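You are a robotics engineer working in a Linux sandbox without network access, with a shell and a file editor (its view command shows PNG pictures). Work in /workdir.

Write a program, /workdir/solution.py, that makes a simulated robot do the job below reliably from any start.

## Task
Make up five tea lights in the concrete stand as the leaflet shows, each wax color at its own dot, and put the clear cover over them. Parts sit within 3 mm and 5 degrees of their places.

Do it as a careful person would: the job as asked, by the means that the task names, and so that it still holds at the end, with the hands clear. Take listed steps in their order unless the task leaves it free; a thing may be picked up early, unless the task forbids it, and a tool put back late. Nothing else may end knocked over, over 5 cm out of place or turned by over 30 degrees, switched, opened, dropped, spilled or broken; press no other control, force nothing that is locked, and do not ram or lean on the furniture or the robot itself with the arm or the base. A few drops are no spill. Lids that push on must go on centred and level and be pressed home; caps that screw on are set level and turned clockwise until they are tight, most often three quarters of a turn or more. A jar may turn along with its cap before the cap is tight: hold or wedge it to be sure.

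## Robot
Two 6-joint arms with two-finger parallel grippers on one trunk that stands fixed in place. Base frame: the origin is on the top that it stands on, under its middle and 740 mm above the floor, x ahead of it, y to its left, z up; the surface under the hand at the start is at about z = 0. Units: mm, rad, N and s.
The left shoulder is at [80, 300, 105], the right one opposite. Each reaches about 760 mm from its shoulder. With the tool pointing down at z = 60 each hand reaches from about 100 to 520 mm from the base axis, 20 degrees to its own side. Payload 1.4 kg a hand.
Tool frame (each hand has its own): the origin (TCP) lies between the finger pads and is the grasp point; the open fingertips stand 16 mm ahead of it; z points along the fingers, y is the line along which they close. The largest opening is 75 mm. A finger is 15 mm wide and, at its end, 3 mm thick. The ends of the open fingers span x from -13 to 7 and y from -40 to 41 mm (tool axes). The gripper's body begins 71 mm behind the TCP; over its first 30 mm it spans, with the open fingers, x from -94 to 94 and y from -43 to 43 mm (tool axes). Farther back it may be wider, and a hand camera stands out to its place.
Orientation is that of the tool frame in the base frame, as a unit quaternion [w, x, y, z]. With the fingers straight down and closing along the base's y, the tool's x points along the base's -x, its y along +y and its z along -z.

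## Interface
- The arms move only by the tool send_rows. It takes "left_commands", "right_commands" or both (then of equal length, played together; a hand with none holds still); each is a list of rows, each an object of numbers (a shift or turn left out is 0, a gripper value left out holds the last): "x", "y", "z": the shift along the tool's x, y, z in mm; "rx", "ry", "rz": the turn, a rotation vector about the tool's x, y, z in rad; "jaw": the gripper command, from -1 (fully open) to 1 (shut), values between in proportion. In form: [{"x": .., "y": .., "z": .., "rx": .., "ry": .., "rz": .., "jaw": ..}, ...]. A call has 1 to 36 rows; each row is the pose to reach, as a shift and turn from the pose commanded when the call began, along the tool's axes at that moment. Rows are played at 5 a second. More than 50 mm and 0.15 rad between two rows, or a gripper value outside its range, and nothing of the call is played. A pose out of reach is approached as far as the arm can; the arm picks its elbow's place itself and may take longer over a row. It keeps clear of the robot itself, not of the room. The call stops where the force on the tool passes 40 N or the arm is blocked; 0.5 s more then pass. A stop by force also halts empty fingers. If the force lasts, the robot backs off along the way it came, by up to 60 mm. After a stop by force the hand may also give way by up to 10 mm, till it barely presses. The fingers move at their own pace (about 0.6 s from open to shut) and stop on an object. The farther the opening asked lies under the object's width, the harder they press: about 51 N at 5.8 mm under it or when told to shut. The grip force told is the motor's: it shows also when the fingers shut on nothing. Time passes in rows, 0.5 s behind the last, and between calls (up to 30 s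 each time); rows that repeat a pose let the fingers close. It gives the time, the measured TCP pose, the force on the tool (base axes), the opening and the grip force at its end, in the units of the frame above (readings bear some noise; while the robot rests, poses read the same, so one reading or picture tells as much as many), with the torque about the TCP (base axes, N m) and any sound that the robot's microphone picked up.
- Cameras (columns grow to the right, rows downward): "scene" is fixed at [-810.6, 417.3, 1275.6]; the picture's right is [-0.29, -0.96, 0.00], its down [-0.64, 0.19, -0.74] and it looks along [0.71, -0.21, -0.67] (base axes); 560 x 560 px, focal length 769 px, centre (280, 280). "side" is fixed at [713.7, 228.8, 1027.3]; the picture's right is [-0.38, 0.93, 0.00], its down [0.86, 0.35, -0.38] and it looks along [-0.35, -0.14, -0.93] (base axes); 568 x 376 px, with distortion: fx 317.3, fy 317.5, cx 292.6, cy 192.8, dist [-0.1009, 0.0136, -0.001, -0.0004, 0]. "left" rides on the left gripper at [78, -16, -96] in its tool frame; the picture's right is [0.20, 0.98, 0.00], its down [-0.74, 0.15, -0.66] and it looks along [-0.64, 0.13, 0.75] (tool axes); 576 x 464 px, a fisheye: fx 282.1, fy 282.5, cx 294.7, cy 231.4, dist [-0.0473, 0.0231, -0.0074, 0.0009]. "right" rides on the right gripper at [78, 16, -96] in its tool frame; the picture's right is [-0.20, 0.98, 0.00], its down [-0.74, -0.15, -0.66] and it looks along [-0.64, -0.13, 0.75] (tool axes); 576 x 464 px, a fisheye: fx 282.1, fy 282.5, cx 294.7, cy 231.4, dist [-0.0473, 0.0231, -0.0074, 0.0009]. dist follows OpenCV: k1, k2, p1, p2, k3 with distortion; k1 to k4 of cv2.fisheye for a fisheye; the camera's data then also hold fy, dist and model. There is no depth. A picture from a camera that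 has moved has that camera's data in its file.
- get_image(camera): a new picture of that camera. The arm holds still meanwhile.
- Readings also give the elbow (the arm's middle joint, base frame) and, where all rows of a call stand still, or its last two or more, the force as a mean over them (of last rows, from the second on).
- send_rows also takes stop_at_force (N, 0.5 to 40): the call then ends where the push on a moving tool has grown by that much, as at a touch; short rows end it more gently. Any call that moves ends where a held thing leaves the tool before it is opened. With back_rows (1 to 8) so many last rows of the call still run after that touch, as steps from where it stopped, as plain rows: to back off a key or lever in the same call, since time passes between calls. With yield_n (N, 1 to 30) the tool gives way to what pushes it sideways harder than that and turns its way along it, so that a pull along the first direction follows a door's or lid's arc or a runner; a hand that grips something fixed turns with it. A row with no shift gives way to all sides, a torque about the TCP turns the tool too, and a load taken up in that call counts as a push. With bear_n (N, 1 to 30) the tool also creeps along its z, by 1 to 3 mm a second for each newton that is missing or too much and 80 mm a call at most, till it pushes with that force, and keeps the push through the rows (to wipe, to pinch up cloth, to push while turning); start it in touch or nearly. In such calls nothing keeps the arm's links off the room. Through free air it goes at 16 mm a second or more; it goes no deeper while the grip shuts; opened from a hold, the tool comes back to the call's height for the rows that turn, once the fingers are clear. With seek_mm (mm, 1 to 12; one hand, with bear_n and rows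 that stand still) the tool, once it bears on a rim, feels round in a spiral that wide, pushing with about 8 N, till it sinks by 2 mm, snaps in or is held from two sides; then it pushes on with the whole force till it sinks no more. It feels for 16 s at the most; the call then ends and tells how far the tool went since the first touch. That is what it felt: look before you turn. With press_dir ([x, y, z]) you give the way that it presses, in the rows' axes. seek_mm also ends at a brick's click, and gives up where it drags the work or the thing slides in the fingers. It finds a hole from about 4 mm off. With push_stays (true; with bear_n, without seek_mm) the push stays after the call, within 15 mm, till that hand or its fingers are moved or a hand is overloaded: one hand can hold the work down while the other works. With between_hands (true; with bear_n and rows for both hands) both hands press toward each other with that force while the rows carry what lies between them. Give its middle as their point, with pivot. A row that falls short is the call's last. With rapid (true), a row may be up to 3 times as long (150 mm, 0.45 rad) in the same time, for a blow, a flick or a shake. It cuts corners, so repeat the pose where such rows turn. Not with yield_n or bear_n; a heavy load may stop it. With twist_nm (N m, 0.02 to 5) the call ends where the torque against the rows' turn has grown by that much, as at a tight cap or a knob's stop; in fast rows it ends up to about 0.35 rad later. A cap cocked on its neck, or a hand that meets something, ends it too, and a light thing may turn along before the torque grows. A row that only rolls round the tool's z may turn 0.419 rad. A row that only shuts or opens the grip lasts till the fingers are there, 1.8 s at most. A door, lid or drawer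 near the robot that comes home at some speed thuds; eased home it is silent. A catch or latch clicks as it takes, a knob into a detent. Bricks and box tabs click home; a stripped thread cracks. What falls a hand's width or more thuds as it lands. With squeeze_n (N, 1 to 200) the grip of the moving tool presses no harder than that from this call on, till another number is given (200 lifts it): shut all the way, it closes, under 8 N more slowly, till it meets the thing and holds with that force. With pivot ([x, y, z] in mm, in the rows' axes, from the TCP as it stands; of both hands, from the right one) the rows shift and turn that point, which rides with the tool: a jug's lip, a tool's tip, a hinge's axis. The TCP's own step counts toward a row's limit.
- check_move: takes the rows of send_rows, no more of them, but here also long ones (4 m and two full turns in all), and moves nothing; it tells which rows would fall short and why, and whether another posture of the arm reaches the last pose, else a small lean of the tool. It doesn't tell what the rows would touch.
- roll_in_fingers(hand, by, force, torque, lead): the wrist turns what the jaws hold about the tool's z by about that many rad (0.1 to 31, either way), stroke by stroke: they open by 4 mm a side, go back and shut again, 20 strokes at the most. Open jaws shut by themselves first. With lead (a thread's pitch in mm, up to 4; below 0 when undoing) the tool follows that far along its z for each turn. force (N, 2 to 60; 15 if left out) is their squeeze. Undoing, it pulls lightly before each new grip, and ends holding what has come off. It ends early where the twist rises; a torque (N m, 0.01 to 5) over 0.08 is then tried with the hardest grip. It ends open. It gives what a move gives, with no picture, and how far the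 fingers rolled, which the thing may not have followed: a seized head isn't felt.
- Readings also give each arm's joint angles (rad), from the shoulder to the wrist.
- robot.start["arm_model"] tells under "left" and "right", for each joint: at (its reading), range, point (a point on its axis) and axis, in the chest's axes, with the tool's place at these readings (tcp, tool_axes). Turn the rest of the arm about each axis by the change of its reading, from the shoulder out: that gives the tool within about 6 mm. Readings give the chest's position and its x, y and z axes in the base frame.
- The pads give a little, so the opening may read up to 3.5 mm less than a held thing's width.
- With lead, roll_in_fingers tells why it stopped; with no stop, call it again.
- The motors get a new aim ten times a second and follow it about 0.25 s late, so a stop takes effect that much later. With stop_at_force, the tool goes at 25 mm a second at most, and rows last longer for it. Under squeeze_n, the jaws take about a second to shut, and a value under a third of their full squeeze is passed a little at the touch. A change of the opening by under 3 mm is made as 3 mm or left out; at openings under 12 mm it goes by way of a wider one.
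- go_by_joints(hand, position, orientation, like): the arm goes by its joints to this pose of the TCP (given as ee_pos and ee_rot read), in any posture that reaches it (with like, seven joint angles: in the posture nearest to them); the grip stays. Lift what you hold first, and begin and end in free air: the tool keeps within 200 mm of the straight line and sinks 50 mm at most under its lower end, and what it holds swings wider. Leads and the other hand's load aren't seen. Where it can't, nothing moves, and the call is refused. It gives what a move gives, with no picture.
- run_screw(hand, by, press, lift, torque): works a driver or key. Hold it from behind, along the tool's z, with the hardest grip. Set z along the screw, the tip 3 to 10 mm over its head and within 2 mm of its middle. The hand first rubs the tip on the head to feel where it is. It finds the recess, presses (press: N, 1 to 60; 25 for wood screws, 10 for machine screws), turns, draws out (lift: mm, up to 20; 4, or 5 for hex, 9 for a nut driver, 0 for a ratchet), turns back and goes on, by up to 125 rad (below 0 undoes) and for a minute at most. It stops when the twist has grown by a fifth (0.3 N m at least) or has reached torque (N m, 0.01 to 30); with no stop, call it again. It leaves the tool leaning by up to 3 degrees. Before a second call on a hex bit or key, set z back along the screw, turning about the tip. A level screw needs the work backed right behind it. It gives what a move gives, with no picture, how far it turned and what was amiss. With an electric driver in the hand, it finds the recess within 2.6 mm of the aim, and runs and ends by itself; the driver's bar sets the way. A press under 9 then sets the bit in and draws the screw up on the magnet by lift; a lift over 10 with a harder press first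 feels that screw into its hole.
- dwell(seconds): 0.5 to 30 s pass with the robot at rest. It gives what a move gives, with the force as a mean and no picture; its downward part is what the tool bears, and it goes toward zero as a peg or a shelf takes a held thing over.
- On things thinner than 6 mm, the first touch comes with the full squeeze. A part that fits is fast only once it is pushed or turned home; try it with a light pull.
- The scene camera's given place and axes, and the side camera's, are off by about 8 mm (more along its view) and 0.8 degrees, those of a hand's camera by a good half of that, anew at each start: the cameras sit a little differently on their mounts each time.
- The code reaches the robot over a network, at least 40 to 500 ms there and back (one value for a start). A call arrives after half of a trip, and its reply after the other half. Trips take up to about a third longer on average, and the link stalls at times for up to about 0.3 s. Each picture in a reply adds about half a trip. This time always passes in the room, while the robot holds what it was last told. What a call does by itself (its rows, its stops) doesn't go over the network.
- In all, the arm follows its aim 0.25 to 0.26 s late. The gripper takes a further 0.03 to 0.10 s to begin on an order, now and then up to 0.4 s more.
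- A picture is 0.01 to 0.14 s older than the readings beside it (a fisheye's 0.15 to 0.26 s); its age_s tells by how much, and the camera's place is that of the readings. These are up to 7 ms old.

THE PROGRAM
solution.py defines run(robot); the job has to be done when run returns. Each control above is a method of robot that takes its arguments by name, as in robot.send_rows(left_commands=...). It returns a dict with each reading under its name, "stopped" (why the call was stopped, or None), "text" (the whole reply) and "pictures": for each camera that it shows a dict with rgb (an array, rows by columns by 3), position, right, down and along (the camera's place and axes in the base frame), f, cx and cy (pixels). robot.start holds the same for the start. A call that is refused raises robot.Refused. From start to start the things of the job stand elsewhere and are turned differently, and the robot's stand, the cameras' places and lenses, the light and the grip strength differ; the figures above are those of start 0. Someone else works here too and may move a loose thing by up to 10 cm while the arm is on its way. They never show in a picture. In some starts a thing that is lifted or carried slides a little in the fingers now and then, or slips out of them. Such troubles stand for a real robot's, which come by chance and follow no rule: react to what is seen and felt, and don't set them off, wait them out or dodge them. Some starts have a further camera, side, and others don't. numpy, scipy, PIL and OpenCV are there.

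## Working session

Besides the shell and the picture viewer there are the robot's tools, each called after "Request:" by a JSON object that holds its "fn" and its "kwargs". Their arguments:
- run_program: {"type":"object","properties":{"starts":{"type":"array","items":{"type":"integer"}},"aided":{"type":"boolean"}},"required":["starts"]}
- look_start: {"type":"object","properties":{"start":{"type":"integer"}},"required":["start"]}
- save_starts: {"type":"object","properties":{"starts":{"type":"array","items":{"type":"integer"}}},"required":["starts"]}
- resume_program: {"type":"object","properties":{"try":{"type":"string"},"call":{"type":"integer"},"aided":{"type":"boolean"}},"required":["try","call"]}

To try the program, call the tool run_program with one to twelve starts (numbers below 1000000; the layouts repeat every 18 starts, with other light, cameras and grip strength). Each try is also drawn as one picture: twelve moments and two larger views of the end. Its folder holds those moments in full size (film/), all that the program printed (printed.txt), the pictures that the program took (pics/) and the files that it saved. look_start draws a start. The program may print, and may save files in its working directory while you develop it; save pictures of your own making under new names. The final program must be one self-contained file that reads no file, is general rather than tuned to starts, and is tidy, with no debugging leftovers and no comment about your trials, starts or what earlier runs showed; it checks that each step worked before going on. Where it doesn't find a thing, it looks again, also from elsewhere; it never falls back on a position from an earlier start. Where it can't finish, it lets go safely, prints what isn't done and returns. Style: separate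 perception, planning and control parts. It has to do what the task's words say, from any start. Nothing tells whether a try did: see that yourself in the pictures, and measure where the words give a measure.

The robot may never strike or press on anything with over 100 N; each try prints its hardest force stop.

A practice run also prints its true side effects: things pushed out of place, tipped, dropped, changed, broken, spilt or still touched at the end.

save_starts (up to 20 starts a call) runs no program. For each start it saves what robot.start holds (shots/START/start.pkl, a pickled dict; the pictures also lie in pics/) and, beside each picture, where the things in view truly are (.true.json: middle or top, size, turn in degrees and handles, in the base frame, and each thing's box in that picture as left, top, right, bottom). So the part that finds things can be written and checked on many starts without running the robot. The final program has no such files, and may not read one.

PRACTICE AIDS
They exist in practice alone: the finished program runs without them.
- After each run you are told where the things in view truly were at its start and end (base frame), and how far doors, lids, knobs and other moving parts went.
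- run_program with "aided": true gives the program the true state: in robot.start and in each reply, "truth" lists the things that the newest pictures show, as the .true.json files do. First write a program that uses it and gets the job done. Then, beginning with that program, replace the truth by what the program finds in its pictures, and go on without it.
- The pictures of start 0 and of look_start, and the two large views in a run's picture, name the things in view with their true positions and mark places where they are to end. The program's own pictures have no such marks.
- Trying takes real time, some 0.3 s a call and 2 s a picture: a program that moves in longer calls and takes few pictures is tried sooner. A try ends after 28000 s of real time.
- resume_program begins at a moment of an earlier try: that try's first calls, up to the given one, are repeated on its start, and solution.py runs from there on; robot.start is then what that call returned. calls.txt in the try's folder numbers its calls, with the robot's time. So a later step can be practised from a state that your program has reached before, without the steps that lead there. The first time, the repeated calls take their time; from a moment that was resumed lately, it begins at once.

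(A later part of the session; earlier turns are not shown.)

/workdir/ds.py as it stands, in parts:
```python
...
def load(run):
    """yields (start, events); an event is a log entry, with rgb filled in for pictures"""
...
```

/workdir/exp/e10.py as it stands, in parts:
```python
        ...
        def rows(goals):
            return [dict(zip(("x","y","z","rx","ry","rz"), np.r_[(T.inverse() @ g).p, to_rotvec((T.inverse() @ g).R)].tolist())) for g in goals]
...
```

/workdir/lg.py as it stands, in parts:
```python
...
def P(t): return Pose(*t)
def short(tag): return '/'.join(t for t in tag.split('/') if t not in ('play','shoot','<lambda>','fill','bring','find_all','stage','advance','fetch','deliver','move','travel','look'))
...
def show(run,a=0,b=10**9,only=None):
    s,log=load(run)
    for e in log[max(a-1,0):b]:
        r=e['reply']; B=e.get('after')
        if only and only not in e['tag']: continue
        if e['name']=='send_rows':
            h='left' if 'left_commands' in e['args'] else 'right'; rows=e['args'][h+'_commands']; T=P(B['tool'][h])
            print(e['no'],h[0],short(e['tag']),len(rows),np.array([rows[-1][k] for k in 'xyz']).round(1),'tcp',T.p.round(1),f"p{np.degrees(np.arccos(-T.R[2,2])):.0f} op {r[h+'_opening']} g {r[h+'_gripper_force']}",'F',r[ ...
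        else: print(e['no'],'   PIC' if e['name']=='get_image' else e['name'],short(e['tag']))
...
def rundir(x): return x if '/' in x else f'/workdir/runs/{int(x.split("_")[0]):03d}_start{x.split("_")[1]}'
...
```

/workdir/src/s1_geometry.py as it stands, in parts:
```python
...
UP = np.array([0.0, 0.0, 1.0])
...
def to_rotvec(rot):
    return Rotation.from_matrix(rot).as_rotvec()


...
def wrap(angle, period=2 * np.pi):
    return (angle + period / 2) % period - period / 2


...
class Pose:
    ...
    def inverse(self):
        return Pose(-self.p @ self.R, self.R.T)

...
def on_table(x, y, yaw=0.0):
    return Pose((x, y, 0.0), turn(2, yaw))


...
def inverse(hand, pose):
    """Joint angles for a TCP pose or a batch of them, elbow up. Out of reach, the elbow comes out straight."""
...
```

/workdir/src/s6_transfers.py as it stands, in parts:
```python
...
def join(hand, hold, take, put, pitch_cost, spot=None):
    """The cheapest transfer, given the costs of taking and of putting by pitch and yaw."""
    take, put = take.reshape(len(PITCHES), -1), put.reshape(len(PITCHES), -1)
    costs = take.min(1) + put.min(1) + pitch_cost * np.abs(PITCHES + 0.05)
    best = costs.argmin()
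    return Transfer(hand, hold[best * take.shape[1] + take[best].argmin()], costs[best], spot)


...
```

```bash
cd /workdir && cat tmp/fin.py; python3 lg.py 20_81 455 580 | cut -c1-130
```

```text
"""fin.py run : last true state of each part, in the stand's frame"""
from lg import *
def final(run):
    s,log=load(run); last=None; parts={}
    for e in log:
        T=e['reply'].get('truth',[]); S=[t for t in T if kind_of(t['name'])=='stand']
        if S: last=on_table(*S[0]['centre'][:2],np.radians(S[0]['yaw']))
        B=e.get('after')
        for t in T if last is not None and B and not B['load'] else []:
            k=kind_of(t['name']); l=last.local(t['centre'])
            if k in RADIUS and abs(l[1])<15 and abs(l[0])<120 and l[2]>15: parts.setdefault((k,int(round(l[0]/48))),[]).append((t['tilt'],t['centre'][2]))
    return parts
if __name__=='__main__':
  for run in sorted(glob.glob(f'/workdir/runs/{int(sys.argv[1]):03d}_*')):
    p=final(run); print(run[-3:],' | '.join(' '.join('>'.join(str(x) for x,_ in itertools.groupby(a for a,b in v)) for (k,i),v in sorted(p.items()) if k==kind) for kind in LAYERS))
455    PIC persist/pick_cover
456 l persist/pick_cover/glide 13 [ 1.4  0.6 23.2] tcp [501.  128.3  36. ] p6 op 75.0 g 0.0 F [1.5, -0.5, -0.9] 
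457    PIC persist/pick_cover
458 l persist/pick_cover/grasp/grip 6 [0. 0. 0.] tcp [501.1 128.3  35.9] p6 op 57.8 g 16.8 F [2.8, -1.7, 0.1] 
459 l persist/pick_cover/take_up/withdraw 8 [ -5.6  -0.9 -51.8] tcp [499.7 128.4  86. ] p9 op 57.8 g 17.4 F [-10.5, 2.7, -5.5] 
460    PIC persist/pick_cover/take_up
461 l persist/put_cover/put_cover/go 9 [ 38.2  86.2 -11. ] tcp [418.3 174.2  87.4] p6 op 57.8 g 16.3 F [2.6, -0.6, 0.1] 
462    PIC persist/put_cover/put_cover/sight
463 l persist/put_cover/put_cover/line_up/glide 13 [1.1 0.3 3.5] tcp [417.4 174.8  83.7] p6 op 57.8 g 16.4 F [0.0, 0.3, -1.4] 
464    PIC persist/put_cover/put_cover/line_up/sight
465 l persist/put_cover/put_cover/line_up/glide 13 [-0.   3.3 21.4] tcp [417.  180.6  61.9] p7 op 57.8 g 16.6 F [8.3, -3.9, 1.1] 
466    PIC persist/put_cover/put_cover/line_up/sight
467 l persist/put_cover/put_cover/glide 13 [ 1.1  1.9 12.9] tcp [417.4 179.5  55.6] p7 op 57.8 g 16.5 F [2.1, -0.5, 1.4] 
468    PIC persist/put_cover/put_cover
469 l persist/put_cover/put_cover/glide 13 [ 4.  -4.4  1. ] tcp [417.  177.4  55.3] p8 op 57.8 g 16.5 F [-0.3, 2.5, 2.2] 
470    PIC persist/put_cover/put_cover
471 l persist/put_cover/put_cover/glide 13 [ 2.8 -2.4  8.2] tcp [418.9 175.4  53. ] p7 op 57.8 g 17.4 F [3.4, -0.7, 5.3] 
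472    PIC persist/put_cover/put_cover
473 l persist/leave/release/grip 2 [0. 0. 0.] tcp [418.6 173.1  46.2] p6 op 71.7 g 0.1 F [2.1, 0.2, 1.4] 
474 l persist/leave/withdraw 5 [ -3.4  -0.3 -26.1] tcp [418.4 173.2  64.3] p6 op 71.7 g 0.0 F [0.7, 0.9, -0.4] 
475 l persist/leave/sits_well/sits_well/go 8 [ 81.2 -47.  -29.1] tcp [386.4  80.8  90.2] p6 op 74.7 g 0.0 F [-2.2, 2.1, -0.7] 
476 l persist/leave/sits_well/sits_well/glide 13 [ 1.5 -0.9 -1.1] tcp [386.1  79.8  90.7] p5 op 74.7 g 0.0 F [-1.3, 0.7, -0.4] 
477    PIC persist/leave/sits_well/sits_well
478 l persist/leave/sits_well/sits_well/go 7 [-0.1 91.   1. ] tcp [325.4 146.2  88. ] p6 op 74.7 g 0.0 F [1.5, -0.6, 1.2] 
479 l persist/leave/sits_well/sits_well/glide 13 [ 2.3 -1.6  1.2] tcp [325.9 145.3  86.7] p6 op 74.7 g 0.1 F [-1.3, 0.7, -0.9] 
480    PIC persist/leave/sits_well/sits_well
481 l persist/leave/sits_well/go 6 [ -5.3 -87.3  -3. ] tcp [387.9  83.1  90.7] p6 op 74.7 g 0.1 F [-2.8, 2.6, -1.1] 
482 l persist/leave/sits_well/glide 13 [-0.5 -0.5 -1.2] tcp [387.   82.4  91.2] p5 op 74.7 g 0.1 F [0.5, 0.0, 0.9] 
483    PIC persist/leave/sits_well
484 l persist/leave/sits_well/go 7 [ 3.1 89.8  1.2] tcp [323.7 145.9  88.4] p6 op 74.7 g 0.1 F [-2.7, 1.6, -2.0] 
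485 l persist/leave/sits_well/glide 13 [ 3.1 -0.5  0.6] tcp [323.9 146.2  88.4] p6 op 74.7 g 0.0 F [-0.2, 0.1, -0.7] 
486    PIC persist/leave/sits_well
487 l persist/leave/sits_well/go 9 [ -91.  -116.5    5.6] tcp [468.9 114.5  92.4] p7 op 74.7 g 0.2 F [-4.4, 2.4, -1.7] 
488 l persist/leave/sits_well/glide 13 [ 2.6 -2.5 -3.4] tcp [468.5 114.2  92.6] p6 op 74.7 g 0.1 F [-1.2, 0.5, -0.2] 
489    PIC persist/leave/sits_well
490 l persist/leave/sits_well/go 9 [  0.6 151.9  -0.4] tcp [367.3 227.2  88.1] p6 op 74.7 g 0.2 F [2.0, -1.0, 0.4] 
491 l persist/leave/sits_well/glide 13 [ 0.7 -0.7  1.1] tcp [367.5 226.6  88.1] p6 op 74.7 g 0.0 F [-0.2, 1.3, 0.0] 
492    PIC persist/leave/sits_well
493 l persist/leave/sits_well/go 6 [ -3.4 -67.7  -7.7] tcp [414.3 178.5  97.2] p6 op 30.2 g 0.0 F [-3.3, 1.7, -1.0] 
494 l persist/leave/sits_well/glide 13 [ 1.3 -0.1 13.9] tcp [413.8 177.6  82.5] p6 op 30.2 g 0.1 F [-0.1, 1.3, 0.1] 
495    PIC persist/leave/sits_well
496 l persist/leave/sits_well/glide 13 [ 1.6 -0.5 21.5] tcp [408.8 179.1  75.8] p6 op 30.4 g 0.7 F [-2.4, 1.4, 5.9] 
497    PIC persist/leave/sits_well
498 l persist/leave/sits_well 4 [ -2.7   0.3 -29.9] tcp [415.4 177.5  90.7] p6 op 30.2 g 0.1 F [-1.7, 1.4, -0.6] 
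499 l persist/leave/approach/go 4 [-0.5 -3.9 17. ] tcp [420.  176.8  75.5] p7 op 75.0 g 0.1 F [-0.1, 0.7, 1.7] 
500    PIC persist/leave/approach/sight
501 l persist/leave/approach/line_up/glide 13 [ 0.6 -0.1  2.8] tcp [419.1 176.4  70.3] p7 op 75.0 g 0.0 F [-2.3, 0.1, -0.6] 
502    PIC persist/leave/approach/line_up/sight
503 l persist/leave/approach/line_up/glide 13 [ 2.2  0.7 15.7] tcp [418.2 176.3  54.5] p7 op 75.0 g 0.0 F [-1.5, 0.8, -0.9] 
504    PIC persist/leave/approach/line_up/sight
505 l persist/leave/approach/line_up/glide 13 [-1.5 -1.   0.7] tcp [419.2 177.1  53.6] p7 op 75.0 g 0.1 F [-2.9, 0.6, -0.9] 
506    PIC persist/leave/approach/line_up/sight
507 l persist/leave/grasp/grip 6 [0. 0. 0.] tcp [419.5 177.   53.8] p7 op 57.8 g 16.8 F [0.2, 0.3, -0.3] 
508 l persist/leave/withdraw 6 [ -4.5  -0.6 -34.5] tcp [419.5 177.1  83.7] p7 op 57.8 g 17.2 F [-0.3, 0.0, -1.7] 
509 l persist/set_down/put_down/go 9 [-27.9 -89.1   7.1] tcp [502.  130.4  86.8] p8 op 57.8 g 16.8 F [1.1, 0.3, -0.1] 
510    PIC persist/set_down/put_down
511 l persist/set_down/put_down/glide 15 [ 5.   2.6 42. ] tcp [501.2 127.9  41.7] p6 op 57.8 g 16.8 F [-2.1, 0.1, -0.6] 
512 l persist/set_down/put_down/glide 13 [0.7 0.4 6. ] tcp [501.7 127.6  37.7] p6 op 57.8 g 16.6 F [-2.8, 1.3, -0.8] 
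513 l persist/set_down/put_down/release/grip 2 [0. 0. 0.] tcp [501.7 127.7  37.7] p6 op 74.7 g 0.1 F [-1.7, 0.7, -1.8] 
514 l persist/set_down/put_down/withdraw 6 [ -1.6  -1.1 -32.3] tcp [501.3 126.9  68.4] p7 op 74.7 g 0.1 F [1.0, -0.2, -1.4] 
515    PIC persist/set_down/put_down
516 l persist/pick_cover/go 7 [ 80.4 -47.7 -21.7] tcp [465.2  41.2  82.5] p10 op 74.7 g 0.0 F [5.6, -3.4, 2.2] 
517 l persist/pick_cover/glide 13 [-2.4 -0.6  0.2] tcp [464.   41.3  82.3] p10 op 74.7 g 0.0 F [1.9, -2.2, -0.1] 
518    PIC persist/pick_cover
519 l persist/pick_cover/go 6 [ 4.3 87.6 -4.8] tcp [406.4 106.7  82.1] p9 op 74.7 g 0.0 F [-3.6, 0.6, -1.2] 
520 l persist/pick_cover/glide 13 [ 1.8 -0.8  0. ] tcp [406.5 106.4  82.8] p9 op 74.7 g 0.0 F [-7.0, 3.6, -1.9] 
521    PIC persist/pick_cover
522 l persist/pick_cover/go 7 [-83.9 -40.4  28.5] tcp [501.  125.3  70.4] p9 op 74.7 g 0.1 F [-3.2, 1.4, -1.1] 
523 l persist/pick_cover/glide 13 [0.6 0.2 6. ] tcp [501.4 126.6  62.2] p9 op 74.7 g 0.1 F [-0.2, 1.6, -0.8] 
524    PIC persist/pick_cover
525 l persist/recover/grip 2 [0. 0. 0.] tcp [500.7 126.1  62.4] p9 op 74.7 g 0.1 F [-1.3, 0.7, -0.6] 
526 l persist/recover/withdraw 4 [-0.8 -0.3 -6.9] tcp [501.  125.9  71.5] p9 op 74.7 g 0.1 F [-3.7, 1.9, -0.3] 
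527 l persist/find/survey/go 15 [ 25.8  24.5 -76.7] tcp [454.9 126.  138.5] p15 op 74.7 g 0.0 F [3.1, -2.0, 0.6] 
528    PIC persist/find/survey
529 l persist/find/survey/go 6 [53.5 72.8 -3.9] tcp [480.5 208.4 138.9] p15 op 74.7 g 0.0 F [0.3, -1.3, 1.1] 
530    PIC persist/find/survey
531 l persist/find/survey/hand/park/go 21 [ 367.2   -7.3 -128.8] tcp [186.6 456.5 171.1] p7 op 74.7 g 0.1 F [0.7, 0.4, 0.7] 
532 r persist/find/survey/go 22 [-67.4 449.   22.3] tcp [409.4  85.  142.4] p29 op 74.6 g 0.2 F [-3.4, -3.9, -0.2] 
533    PIC persist/find/survey
534 r persist/find/survey/go 7 [ 0.4  0.4 -0.6] tcp [409.5  85.8 138.2] p29 op 74.6 g 0.0 F [7.9, 7.5, 4.0] 
535    PIC persist/find/survey
536 r persist/pick_cover/go 9 [ 65.9 -49.4  46.9] tcp [455.1  36.   78. ] p38 op 74.6 g 0.1 F [0.7, 0.7, -0.9] 
537 r persist/pick_cover/glide 13 [1.8 2.5 1.4] tcp [456.1  36.1  79.1] p38 op 74.6 g 0.0 F [0.5, -0.3, -0.1] 
538    PIC persist/pick_cover
539 r persist/pick_cover/go 6 [ 0.  90.1 -3.1] tcp [402.  103.2  81.2] p39 op 74.6 g 0.1 F [-0.7, -2.8, -0.7] 
540 r persist/pick_cover/glide 13 [-0.9 -1.8 -0.5] tcp [402.  102.7  80.4] p39 op 74.6 g 0.0 F [-1.3, -2.4, 0.9] 
541    PIC persist/pick_cover
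542 r persist/pick_cover/go 7 [-53.1 -40.9  67.4] tcp [492.  126.3  68.1] p40 op 74.6 g 0.1 F [-3.8, -3.2, -1.3] 
543 r persist/pick_cover/glide 13 [3.5 0.2 4.1] tcp [494.1 123.4  58.1] p39 op 74.6 g 0.1 F [3.7, 2.8, 1.2] 
544    PIC persist/pick_cover
545 r persist/pick_cover/glide 13 [16.1  0.3 17.4] tcp [492.7 123.4  32.6] p39 op 74.6 g 0.0 F [1.4, 3.1, -1.3] 
546    PIC persist/pick_cover
547 r persist/pick_cover/grasp/grip 6 [0. 0. 0.] tcp [493.  123.2  34. ] p39 op 57.8 g 17.6 F [0.6, 0.6, 0.1] 
548 r persist/pick_cover/take_up/withdraw 8 [-34.9  -0.  -39.3] tcp [491.2 122.9  87. ] p39 op 57.8 g 17.6 F [-3.2, -3.0, -1.9] 
549    PIC persist/pick_cover/take_up
550 r persist/put_cover/put_cover/go 9 [ 28.7  93.2 -23.2] tcp [409.1 171.7  74.9] p37 op 57.8 g 17.2 F [3.2, 3.7, 0.6] 
551    PIC persist/put_cover/put_cover/sight
552 r persist/put_cover/put_cover/line_up/glide 13 [ 2.8 -2.2  1.9] tcp [408.7 171.8  76.9] p38 op 57.8 g 17.2 F [-0.9, -1.9, -2.0
553    PIC persist/put_cover/put_cover/line_up/sight
554 r persist/put_cover/put_cover/line_up/glide 13 [-1.8  0.8 -0.9] tcp [410.2 173.3  83.2] p39 op 57.8 g 17.3 F [-1.2, -3.1, -2.5
555    PIC persist/put_cover/put_cover/line_up/sight
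556 r persist/put_cover/put_cover/line_up/glide 13 [13.7  4.6 18. ] tcp [408.1 177.4  55.9] p39 op 57.8 g 17.2 F [-1.0, -1.9, 0.1]
557    PIC persist/put_cover/put_cover/line_up/sight
558 r persist/put_cover/put_cover/line_up/glide 13 [-1.1 -0.3 -0.9] tcp [407.2 177.5  58.2] p39 op 57.8 g 17.1 F [-7.4, -12.5, -4.
559    PIC persist/put_cover/put_cover/line_up/sight
560 r persist/put_cover/put_cover/glide 13 [9.  1.6 9.4] tcp [409.9 181.4  51.8] p40 op 57.8 g 17.7 F [-1.0, -1.3, -0.4] 
561    PIC persist/put_cover/put_cover
562 r persist/put_cover/put_cover/glide 13 [ 3.3 -3.8 -0.9] tcp [408.6 174.7  48.5] p40 op 57.8 g 16.5 F [0.7, 1.5, 0.5] 
563    PIC persist/put_cover/put_cover
564 r persist/put_cover/put_cover/glide 13 [ 3.5 -3.   4.2] tcp [412.2 175.3  46.9] p40 op 57.8 g 17.1 F [-0.5, -1.4, -0.8] 
565    PIC persist/put_cover/put_cover
566 r persist/leave/release/grip 2 [0. 0. 0.] tcp [411.3 175.1  46.2] p40 op 71.8 g 0.2 F [-7.2, -10.1, -1.3] 
567 r persist/leave/withdraw 5 [-11.8   0.6 -19.5] tcp [408.2 170.7  61. ] p40 op 71.8 g 0.2 F [0.7, 0.6, -0.2] 
568 r persist/leave/sits_well/sits_well/go 8 [ 45.1 -48.9 -71.6] tcp [376.7  81.   84.3] p39 op 74.8 g 0.0 F [1.3, 3.3, 0.5] 
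569 r persist/leave/sits_well/sits_well/glide 13 [0.8 2.1 1.4] tcp [376.4  82.4  85.7] p40 op 74.8 g 0.1 F [1.0, -0.1, 0.1] 
570    PIC persist/leave/sits_well/sits_well
571 r persist/leave/sits_well/sits_well/go 6 [ 2.9 90.4 -2.5] tcp [317.4 143.8  88.8] p40 op 74.8 g 0.1 F [-1.0, -2.7, -0.3] 
572 r persist/leave/sits_well/sits_well/glide 13 [-2.8 -2.2 -2.1] tcp [318.1 143.1  89.9] p40 op 74.8 g 0.0 F [-1.9, -2.3, 1.7] 
573    PIC persist/leave/sits_well/sits_well
574 r persist/leave/sits_well/go 6 [  1.4 -89.7   4.6] tcp [376.2  81.1  82. ] p39 op 74.8 g 0.0 F [-4.0, -5.1, -1.9] 
575 r persist/leave/sits_well/glide 13 [1.7 1.9 2.3] tcp [375.7  81.3  82. ] p40 op 74.8 g 0.1 F [0.7, 0.0, -0.7] 
576    PIC persist/leave/sits_well
577 r persist/leave/sits_well/go 6 [-0.3 90.2 -5.5] tcp [316.7 144.6  88.2] p40 op 74.8 g 0.1 F [-1.6, -2.7, -1.3] 
578 r persist/leave/sits_well/glide 13 [-2.1 -1.1 -1.4] tcp [317.2 144.5  89.3] p40 op 74.8 g 0.0 F [-0.1, -0.7, 0.4] 
579    PIC persist/leave/sits_well
580 r persist/leave/sits_well/go 9 [ -63.7 -119.8   59.8] tcp [458.6 117.2  89.8] p40 op 74.8 g 0.0 F [-3.3, -1.8, -1.4] 
```

```bash
cd /workdir && python3 lg.py 20_81 -p 518 521 538 541 549 555 561 565 573
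```

```text
(no output)
```

View /workdir/tmp/m.png

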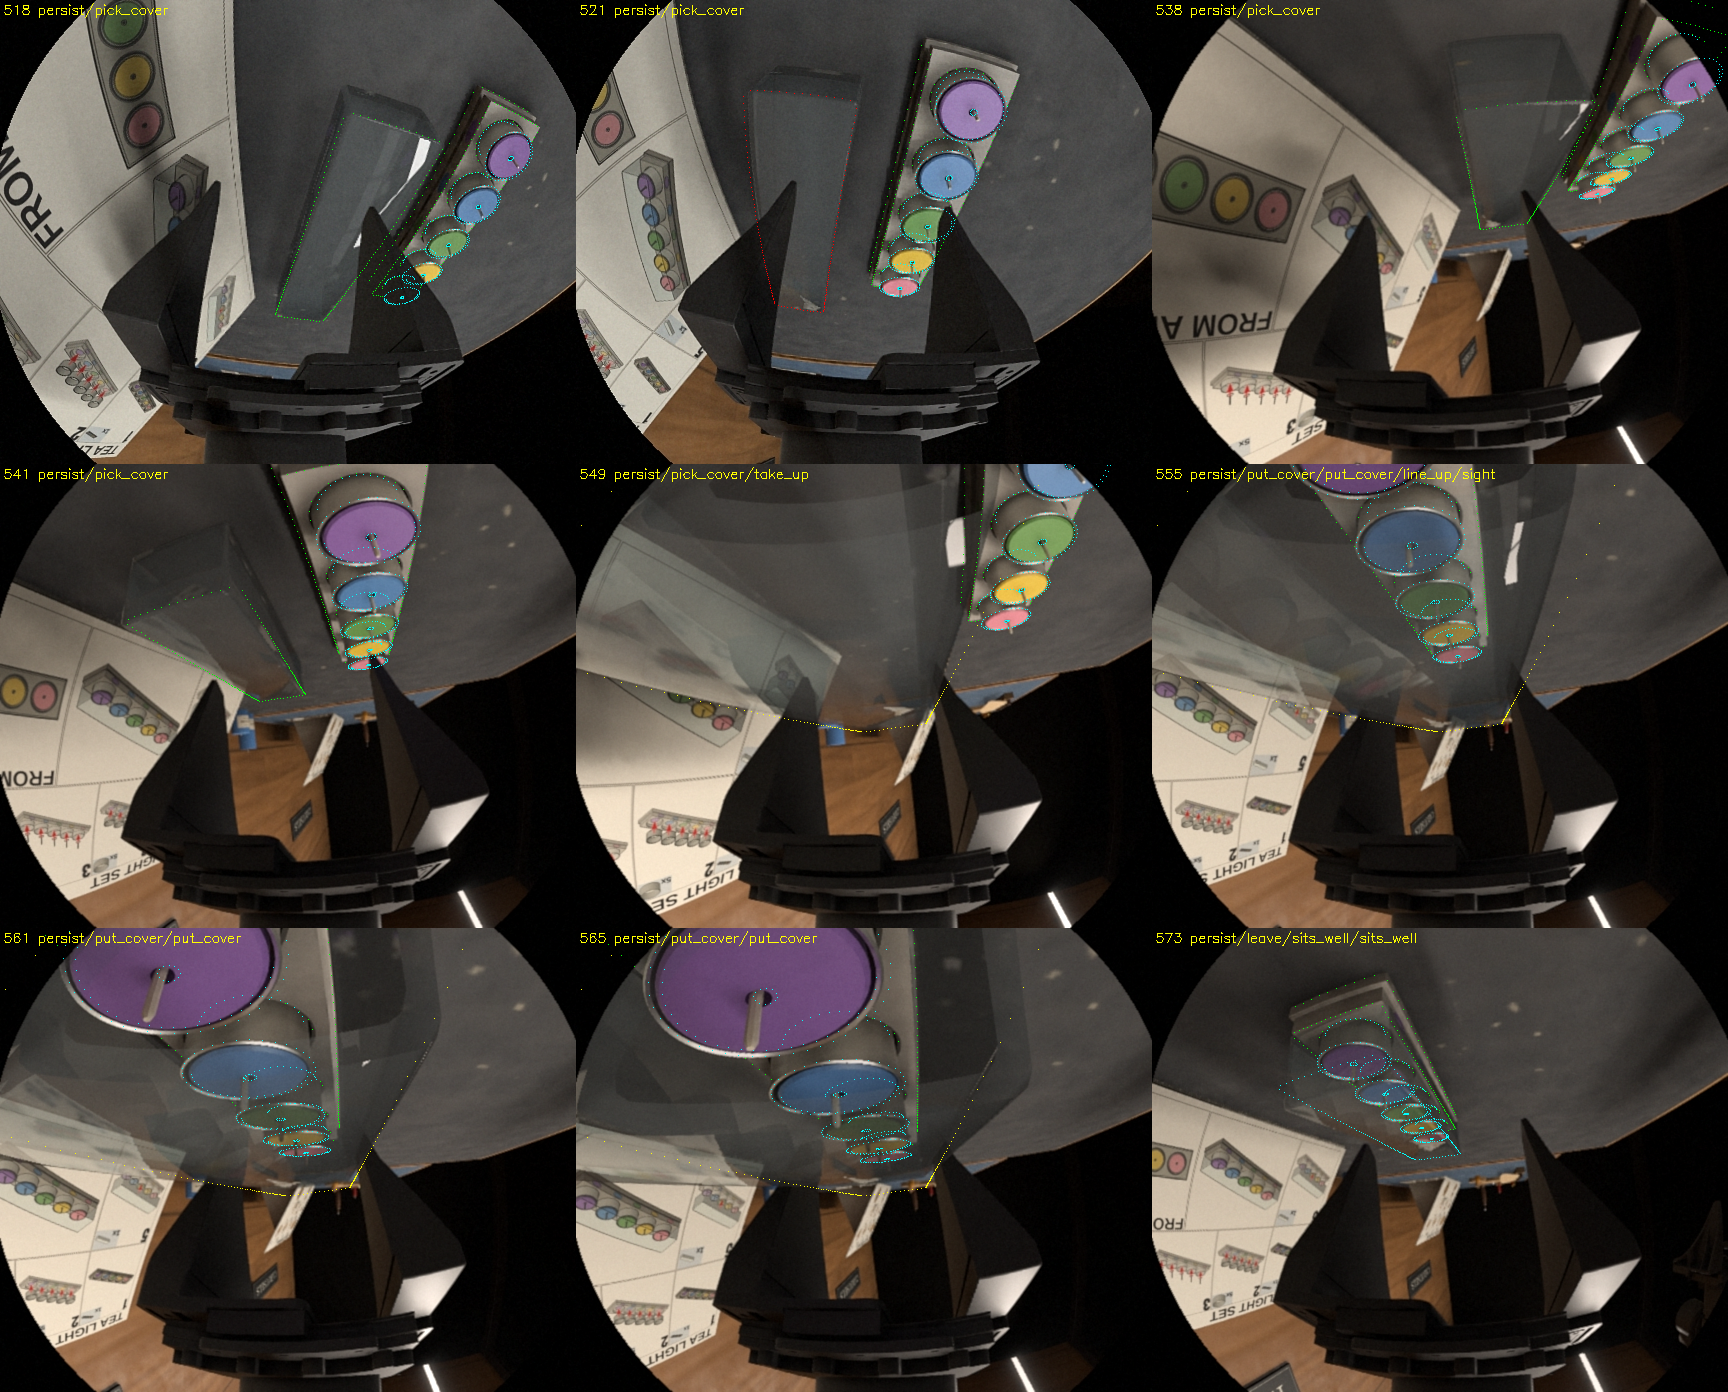

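```bash
cd /workdir && cat > tmp/cb.py <<'E'
import sys; sys.path.insert(0,'/workdir')
from lg import *
s,log=load(rundir(sys.argv[1]))
for e in log:
    if 'after' not in e or 'cover' not in e['tag'] and e['no']<int(sys.argv[2]) or e['name']!='get_image': continue
    B=e['after']; h=e['args']['camera']
    c=[(np.r_[x[:2],np.degrees(x[2])].round(1).tolist(),round(float(hi),1),m) for k,_,x,hi,m in B['things'] if k=='cover']
    if B['load']: T=P(B['cam'][h])@P(B['load'][1]); c=['held',T(21*UP).round(1).tolist(),round(float(np.degrees(T.yaw)),1)]
    st=[np.r_[x[:2],np.degrees(x[2])].round(1).tolist() for k,_,x,hi,m in B['things'] if k=='stand']
    t=[(t['centre'],t['yaw'],t['tilt']) for t in e['reply'].get('truth',[]) if 'cover' in t['name']]
    ts=[(t['centre'][:2],t['yaw']) for t in e['reply'].get('truth',[]) if 'concrete' in t['name']]
    print(e['no'],h[0],short(e['tag'])[-22:],c,t,st,ts)
E
python3 tmp/cb.py 20_81 505 | tail -32
```

```text
472 l st/put_cover/put_cover ['held', [420.5, 177.3, 38.4], 43.1] [([430.0, 178.0, 39.0], -137.0, 0)] [[415.4, 178.5, 43.1]] [([425.0, 179.0], -137.0)]
506 l approach/line_up/sight [] [([432.0, 177.0, 39.0], -137.0, 0)] [[415.7, 179.8, 43.1]] [([425.0, 179.0], -137.0)]
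510 l sist/set_down/put_down ['held', [504.1, 131.4, 72.4], 38.7] [([513.0, 131.0, 72.0], -141.0, 3)] [[415.7, 179.8, 43.1]] [([425.0, 179.0], -137.0)]
515 l sist/set_down/put_down [([502.9, 129.9, 38.6], 47.3, 0)] [([512.0, 128.0, 21.0], -141.0, 0)] [[415.7, 179.9, 43.2]] [([425.0, 179.0], -137.0)]
518 l persist/pick_cover [([503.4, 128.8, 39.2], 47.9, 0)] [([512.0, 128.0, 21.0], -141.0, 0)] [[415.8, 180.0, 43.2]] [([425.0, 179.0], -137.0)]
521 l persist/pick_cover [([503.3, 128.7, 39.2], 47.9, 1)] [([512.0, 128.0, 21.0], -141.0, 0)] [[415.8, 179.9, 43.2]] [([425.0, 179.0], -137.0)]
524 l persist/pick_cover [([503.3, 128.7, 39.2], 47.9, 2)] [([512.0, 128.0, 21.0], -141.0, 0)] [[415.7, 179.9, 43.2]] [([425.0, 179.0], -137.0)]
528 l persist/find/survey [([503.3, 128.7, 39.2], 47.9, 2)] [] [[415.7, 179.9, 43.2]] [([425.0, 179.0], -137.0)]
530 l persist/find/survey [([503.3, 128.7, 39.2], 47.9, 2)] [([512.0, 128.0, 21.0], -141.0, 0)] [[415.7, 179.9, 43.2]] [([425.0, 179.0], -137.0)]
533 r persist/find/survey [([503.3, 128.7, 39.2], 47.9, 2)] [([512.0, 128.0, 21.0], -141.0, 0)] [[415.7, 179.9, 43.2]] [([425.0, 179.0], -137.0)]
535 r persist/find/survey [([501.8, 128.0, 38.7], 1.2, 0)] [([512.0, 128.0, 21.0], -141.0, 0)] [[416.0, 179.8, 43.3]] [([425.0, 179.0], -137.0)]
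538 r persist/pick_cover [([501.7, 128.0, 38.7], 1.2, 0)] [([512.0, 128.0, 21.0], -141.0, 0)] [[415.9, 179.8, 43.3]] [([425.0, 179.0], -137.0)]
541 r persist/pick_cover [([499.9, 128.5, 37.6], 1.7, 0)] [([512.0, 128.0, 21.0], -141.0, 0)] [[416.3, 178.6, 43.6]] [([425.0, 179.0], -137.0)]
544 r persist/pick_cover [([499.9, 128.6, 37.6], 1.7, 0)] [] [[416.6, 180.8, 43.0]] [([425.0, 179.0], -137.0)]
546 r persist/pick_cover [([499.9, 128.6, 37.6], 1.7, 0)] [] [[416.7, 180.9, 43.0]] [([425.0, 179.0], -137.0)]
549 r ist/pick_cover/take_up ['held', [498.5, 128.2, 74.7], 37.5] [] [[416.5, 181.1, 43.1]] [([425.0, 179.0], -137.0)]
551 r _cover/put_cover/sight ['held', [415.1, 178.4, 61.4], 43.2] [([425.0, 179.0, 60.0], -136.0, 2)] [[416.8, 180.0, 43.2]] [([425.0, 179.0], -137.0)]
553 r ut_cover/line_up/sight ['held', [415.6, 177.6, 64.3], 43.1] [([426.0, 179.0, 63.0], -136.0, 1)] [[416.6, 179.8, 43.2]] [([425.0, 179.0], -137.0)]
555 r ut_cover/line_up/sight ['held', [416.4, 179.5, 70.4], 43.3] [([427.0, 181.0, 70.0], -136.0, 0)] [[416.6, 179.7, 43.2]] [([425.0, 179.0], -137.0)]
557 r ut_cover/line_up/sight ['held', [415.0, 182.3, 42.7], 43.2] [([425.0, 184.0, 42.0], -136.0, 4)] [[416.7, 178.8, 43.6]] [([425.0, 179.0], -137.0)]
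559 r ut_cover/line_up/sight ['held', [413.9, 184.4, 45.7], 43.9] [([425.0, 185.0, 45.0], -135.0, 4)] [[415.3, 180.7, 43.5]] [([425.0, 179.0], -137.0)]
561 r st/put_cover/put_cover ['held', [416.8, 186.9, 39.4], 43.5] [([428.0, 187.0, 39.0], -136.0, 4)] [[415.6, 180.5, 43.4]] [([425.0, 179.0], -137.0)]
563 r st/put_cover/put_cover ['held', [415.2, 181.0, 35.8], 43.3] [([426.0, 182.0, 35.0], -136.0, 4)] [[416.0, 180.2, 43.3]] [([425.0, 179.0], -137.0)]
565 r st/put_cover/put_cover ['held', [418.4, 181.9, 34.3], 43.4] [([429.0, 183.0, 34.0], -136.0, 2)] [[416.4, 180.0, 43.3]] [([425.0, 179.0], -136.0)]
570 r ve/sits_well/sits_well [] [([429.0, 183.0, 34.0], -136.0, 2)] [[416.4, 180.2, 43.5]] [([425.0, 179.0], -136.0)]
573 r ve/sits_well/sits_well [] [([429.0, 183.0, 34.0], -136.0, 2)] [[418.8, 179.3, 44.2]] [([425.0, 179.0], -136.0)]
576 r ersist/leave/sits_well [] [([429.0, 183.0, 34.0], -136.0, 2)] [[418.8, 179.3, 44.2]] [([425.0, 179.0], -136.0)]
579 r ersist/leave/sits_well [] [([429.0, 183.0, 34.0], -136.0, 2)] [[418.8, 179.3, 44.2]] [([425.0, 179.0], -136.0)]
582 r ersist/leave/sits_well [] [([429.0, 183.0, 34.0], -136.0, 2)] [[418.8, 179.3, 44.2]] [([425.0, 179.0], -136.0)]
585 r ersist/leave/sits_well [] [([429.0, 183.0, 34.0], -136.0, 2)] [[418.8, 179.3, 44.2]] [([425.0, 179.0], -136.0)]
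588 r ersist/leave/sits_well [] [([429.0, 183.0, 34.0], -136.0, 2)] [[417.9, 179.4, 44.1]] [([425.0, 179.0], -136.0)]
590 r ersist/leave/sits_well [] [([431.0, 185.0, 34.0], -136.0, 2)] [[417.9, 179.4, 44.1]] [([425.0, 179.0], -136.0)]
```

```bash
cd /workdir && cat > tmp/cc.py <<'E'
import sys; sys.path.insert(0,'/workdir')
from lg import *
for run in sorted(sum((glob.glob(f'/workdir/runs/{int(a):03d}_*') for a in sys.argv[1:]),[])):
    s,log=load(run); rows=[]
    for e in log:
        if 'put_cover' in e['tag'] and e['name']=='send_rows' and e['after']['load']:
            B=e['after']; h='left' if 'left_commands' in e['args'] else 'right'
            T=P(B['cam'][h])@P(B['load'][1]); st=[on_table(*x) for k,_,x,hi,m in B['things'] if k=='stand'][0]
            fr=on_table(*st.p[:2],T.yaw+wrap(st.yaw-T.yaw,np.pi)); L=fr.inverse()@T
            rows.append(f"{L.p[0]:.1f},{L.p[1]:.1f},{L.p[2]:.1f}/{np.degrees(to_rotvec(L.R)).round(1).tolist()}".replace(' ',''))
            F=e['reply'][h+'_wrist_force']; pit=np.degrees(np.arccos(-P(B['tool'][h]).R[2,2]))
        if 'release' in e['tag'] and rows:
            print(run[-7:],e['no'],h[0],f'p{pit:.0f}',' '.join(rows[-3:]),F); rows=[]
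        if 'probe' in e['tag']: pass
    pr=[l.split()[3] for l in open(run+'/printed.txt') if 'probe' in l]
    if pr: print('   probes',pr)
E
python3 tmp/cc.py 17 20
```

```text
start56 450 l p3 1.3,0.3,14.2/[-4.3,0.3,-0.0] -1.2,-1.4,11.3/[-3.8,-0.1,-0.0] -1.2,-1.5,8.8/[0.1,-0.2,0.0] [0.0, 1.5, -0.8]
start57 429 l p3 1.7,0.8,15.5/[-4.4,0.3,-0.3] 0.2,-0.5,13.5/[-4.0,-0.4,0.1] 0.7,-1.1,9.3/[0.0,-0.4,0.3] [-0.6, -1.8, 1.5]
start58 515 l p3 1.6,0.3,14.1/[-4.4,0.2,0.0] -0.5,-1.0,12.4/[-3.9,-0.1,0.2] -0.0,-0.9,8.0/[0.0,-0.5,0.0] [-1.4, 0.8, -0.8]
start59 383 l p3 2.9,0.7,14.9/[-4.4,-0.3,-0.1] -0.0,-0.1,13.0/[-3.7,-0.5,0.0] -0.4,-0.7,7.7/[0.1,-0.1,0.2] [1.9, -0.8, 1.7]
start61 437 l p3 1.5,0.8,15.6/[-4.4,0.1,-0.2] -1.3,-0.1,12.5/[-3.5,-0.3,0.3] -0.5,-0.2,9.4/[-0.1,-0.6,0.2] [1.3, 0.0, 0.9]
start63 455 l p9 0.9,0.7,13.3/[-4.3,0.2,0.1] -0.5,-0.5,12.3/[-3.9,-0.1,0.2] -0.0,-0.5,8.1/[0.2,-0.5,0.1] [1.9, 0.0, -0.4]
start64 449 l p2 1.6,0.5,13.5/[-4.2,0.1,-0.0] -0.4,-0.5,12.3/[-3.6,-0.3,0.0] -0.1,-0.5,9.4/[-0.1,-0.7,-0.0] [1.3, 0.4, 0.8]
start74 597 l p15 3.4,0.4,16.4/[-4.0,-0.2,-0.2] 1.8,-0.9,15.8/[-3.6,-0.6,-0.0] 1.2,0.1,14.0/[0.3,-0.5,0.0] [0.5, -0.5, 3.3]
start74 667 l p3 2.4,0.7,14.3/[-4.4,0.0,0.0] -0.4,-1.2,11.6/[-3.8,-0.2,0.1] -0.2,-0.3,8.0/[0.0,-0.4,0.2] [-1.8, 0.3, -1.2]
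   probes ['57.4', '50.8']
start75 444 l p3 0.5,0.4,15.0/[-4.4,0.2,-0.2] -0.3,-0.2,14.7/[-4.0,-0.2,-0.1] 1.1,-0.7,12.9/[-0.2,-0.3,-0.0] [-0.1, -1.0, 3.4]
start75 513 l p3 1.5,0.9,15.7/[-4.2,0.2,0.0] -0.7,-0.0,12.5/[-3.9,-0.1,0.2] -0.2,-0.7,9.0/[0.0,-0.3,0.1] [0.5, -0.7, 1.1]
   probes ['55.6', '50.1']
start77 413 l p3 1.6,0.1,15.2/[-4.4,0.2,-0.1] 0.6,-0.9,14.2/[-4.0,-0.4,0.1] 0.4,-1.0,12.3/[-0.3,-0.3,-0.1] [0.9, -0.2, 3.2]
start77 482 l p3 1.1,0.2,14.0/[-4.3,0.3,-0.1] 0.8,-0.3,12.2/[-3.7,-0.5,0.2] -0.6,-1.0,8.0/[-0.0,-0.3,-0.0] [1.5, 0.5, -0.2]
   probes ['55.1', '49.8']
start81 473 l p7 2.6,1.6,19.4/[-4.2,-0.2,-0.1] 2.2,0.5,19.2/[-4.2,-0.9,-0.1] 3.8,0.8,17.2/[-0.1,-1.1,0.1] [3.4, -0.7, 5.3]
start81 566 r p40 6.0,2.0,18.0/[-3.8,-1.2,-0.0] -0.0,-1.6,14.7/[-3.8,-0.5,-0.2] 3.4,-0.9,13.0/[0.0,-1.3,0.0] [-0.5, -1.4, -0.8]
   probes ['60.0', '58.6']
start86 481 l p2 2.0,-0.2,17.6/[-4.7,-0.0,0.1] 1.3,-0.8,17.3/[-4.3,-0.7,0.1] 0.9,-0.5,16.8/[-0.7,-0.7,0.0] [-0.9, 1.8, 5.0]
start86 552 l p2 3.0,1.1,14.6/[-4.2,0.0,0.5] 0.3,-0.8,12.0/[-3.9,-0.6,0.1] 0.9,-0.2,8.5/[0.2,-0.7,0.2] [0.2, -0.1, -0.3]
   probes ['51.0', '50.8']
start88 463 l p4 0.9,1.1,16.2/[-4.2,0.4,-0.2] -2.6,-0.9,13.4/[-4.0,0.1,0.2] -3.2,-1.0,12.0/[-0.4,0.8,-0.0] [-2.0, 1.5, 0.3]
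start88 532 l p3 2.5,0.2,15.8/[-4.4,0.2,0.2] -0.3,-0.3,11.5/[-3.7,-0.3,-0.0] -1.1,-0.8,7.5/[-0.1,-0.2,-0.1] [0.4, -0.1, -1.3]
   probes ['49.9', '49.5']
```

```bash
cd /workdir && cat > tmp/cd5.py <<'E'
import sys; sys.path.insert(0,'/workdir')
from lg import *
for run in sorted(sum((glob.glob(f'/workdir/runs/{int(a):03d}_*') for a in sys.argv[1:]),[])):
    s,log=load(run); S=None
    for e in log:
        for t in e['reply'].get('truth',[]):
            if 'concrete' in t['name']: S=t
        t=[t for t in e['reply'].get('truth',[]) if 'cover' in t['name']]
        if 'put_cover' in e['tag'] and e['name']=='get_image' and e['after']['load'] and t and t[0]['centre'][2]<45:
            B=e['after']; h=e['args']['camera']; t=t[0]
            T=P(B['cam'][h])@P(B['load'][1]); st=[on_table(*x) for k,_,x,hi,m in B['things'] if k=='stand'][0]
            fr=on_table(*st.p[:2],T.yaw+wrap(st.yaw-T.yaw,np.pi)); L=fr.inverse()@T
            print(run[-7:],e['no'],L(21*UP).round(1),(fr.R.T@(np.array(t['centre'])-[*S['centre'][:2],0])).round(1),t['tilt'],t['foot_top_z'],t['size'])
E
python3 tmp/cd5.py 13 14 15 17 20; sed -n 1,200p src/s1_geometry.py | grep -n -i -E "BLOCK|OUTLINE|LEDGE|SEAT_H|FLOOR"
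```

```text
_start3 397 [ 0.3  2.  34. ] [ 1.1  1.9 34. ] 4 [8.0, 60.0] [252.0, 58.0, 42.0]
_start3 399 [-0.7  0.7 32.6] [ 0.  0. 32.] 4 [8.0, 56.0] [252.0, 58.0, 42.0]
_start3 401 [ 0.  -0.4 29.4] [ 0.9 -1.1 29. ] 0 [8.0, 50.0] [252.0, 58.0, 42.0]
start58 510 [ 1.1  1.7 35.2] [-0.   1.4 35. ] 4 [10.0, 59.0] [252.0, 58.0, 42.0]
start58 512 [ 0.1  0.9 33.5] [-0.7  0.7 33. ] 4 [10.0, 56.0] [252.0, 58.0, 42.0]
start58 514 [ 0.  -0.5 29. ] [-0.7 -0.7 29. ] 0 [8.0, 50.0] [252.0, 58.0, 42.0]
start59 378 [ 2.6  2.6 35.7] [ 2.2  2.  36. ] 5 [8.0, 64.0] [252.0, 58.0, 42.0]
start59 380 [ 0.4  1.4 34.1] [ 0.1  1.4 35. ] 4 [8.0, 61.0] [252.0, 58.0, 42.0]
start59 382 [ 0.  -0.8 28.2] [-0.7 -0.7 29. ] 0 [8.0, 50.0] [252.0, 58.0, 42.0]
start63 450 [ 0.6  1.8 34.2] [ 0.6  2.1 34. ] 4 [9.0, 59.0] [252.0, 58.0, 42.0]
start63 452 [ 0.1  1.  33.3] [-0.7  0.7 33. ] 4 [9.0, 57.0] [252.0, 58.0, 42.0]
start63 454 [-0.2 -0.1 28.9] [ 0.  0. 29.] 0 [8.0, 50.0] [252.0, 58.0, 42.0]
start81 468 [ 3.2  3.6 40.5] [ 4.3 -1.3 41. ] 4 [18.0, 64.0] [252.0, 58.0, 42.0]
start81 470 [ 3.   2.6 40.7] [ 3.6 -2.  41. ] 4 [18.0, 64.0] [252.0, 58.0, 42.0]
start81 472 [ 2.9 -4.3 38.4] [ 3.  -4.1 39. ] 0 [18.0, 60.0] [252.0, 58.0, 42.0]
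start81 557 [ 1.2  3.7 42.7] [ 3.4  3.6 42. ] 4 [18.0, 66.0] [252.0, 58.0, 42.0]
start81 561 [ 5.3  3.8 39.4] [ 7.7  3.8 39. ] 4 [14.0, 64.0] [252.0, 58.0, 42.0]
start81 563 [ 0.   1.1 35.8] [ 2.8  1.5 35. ] 4 [8.0, 63.0] [252.0, 58.0, 42.0]
start81 565 [ 2.8 -0.  34.3] [ 5.7  0.2 34. ] 2 [8.0, 60.0] [252.0, 58.0, 42.0]
28:OUTLINE = np.array([126.0, 29.0])  # half length and width of the stand's foot and of the cover
29:BLOCK = np.array([123.3, 26.4])  # the same of the raised block that the cover goes over
30:LEDGE = 8.0  # height of the ledge that the cover rests on
31:FLOOR = 10.0  # height of the pockets' floors
32:SEAT_HEIGHT = {"cup": FLOOR, "wick": 12.0, "wax": 13.0, "cover": LEDGE}  # where each part's foot comes to rest
49:# A finger's outline in the tool frame, y counted outward from its pad: back edge, tip, front edge.
```

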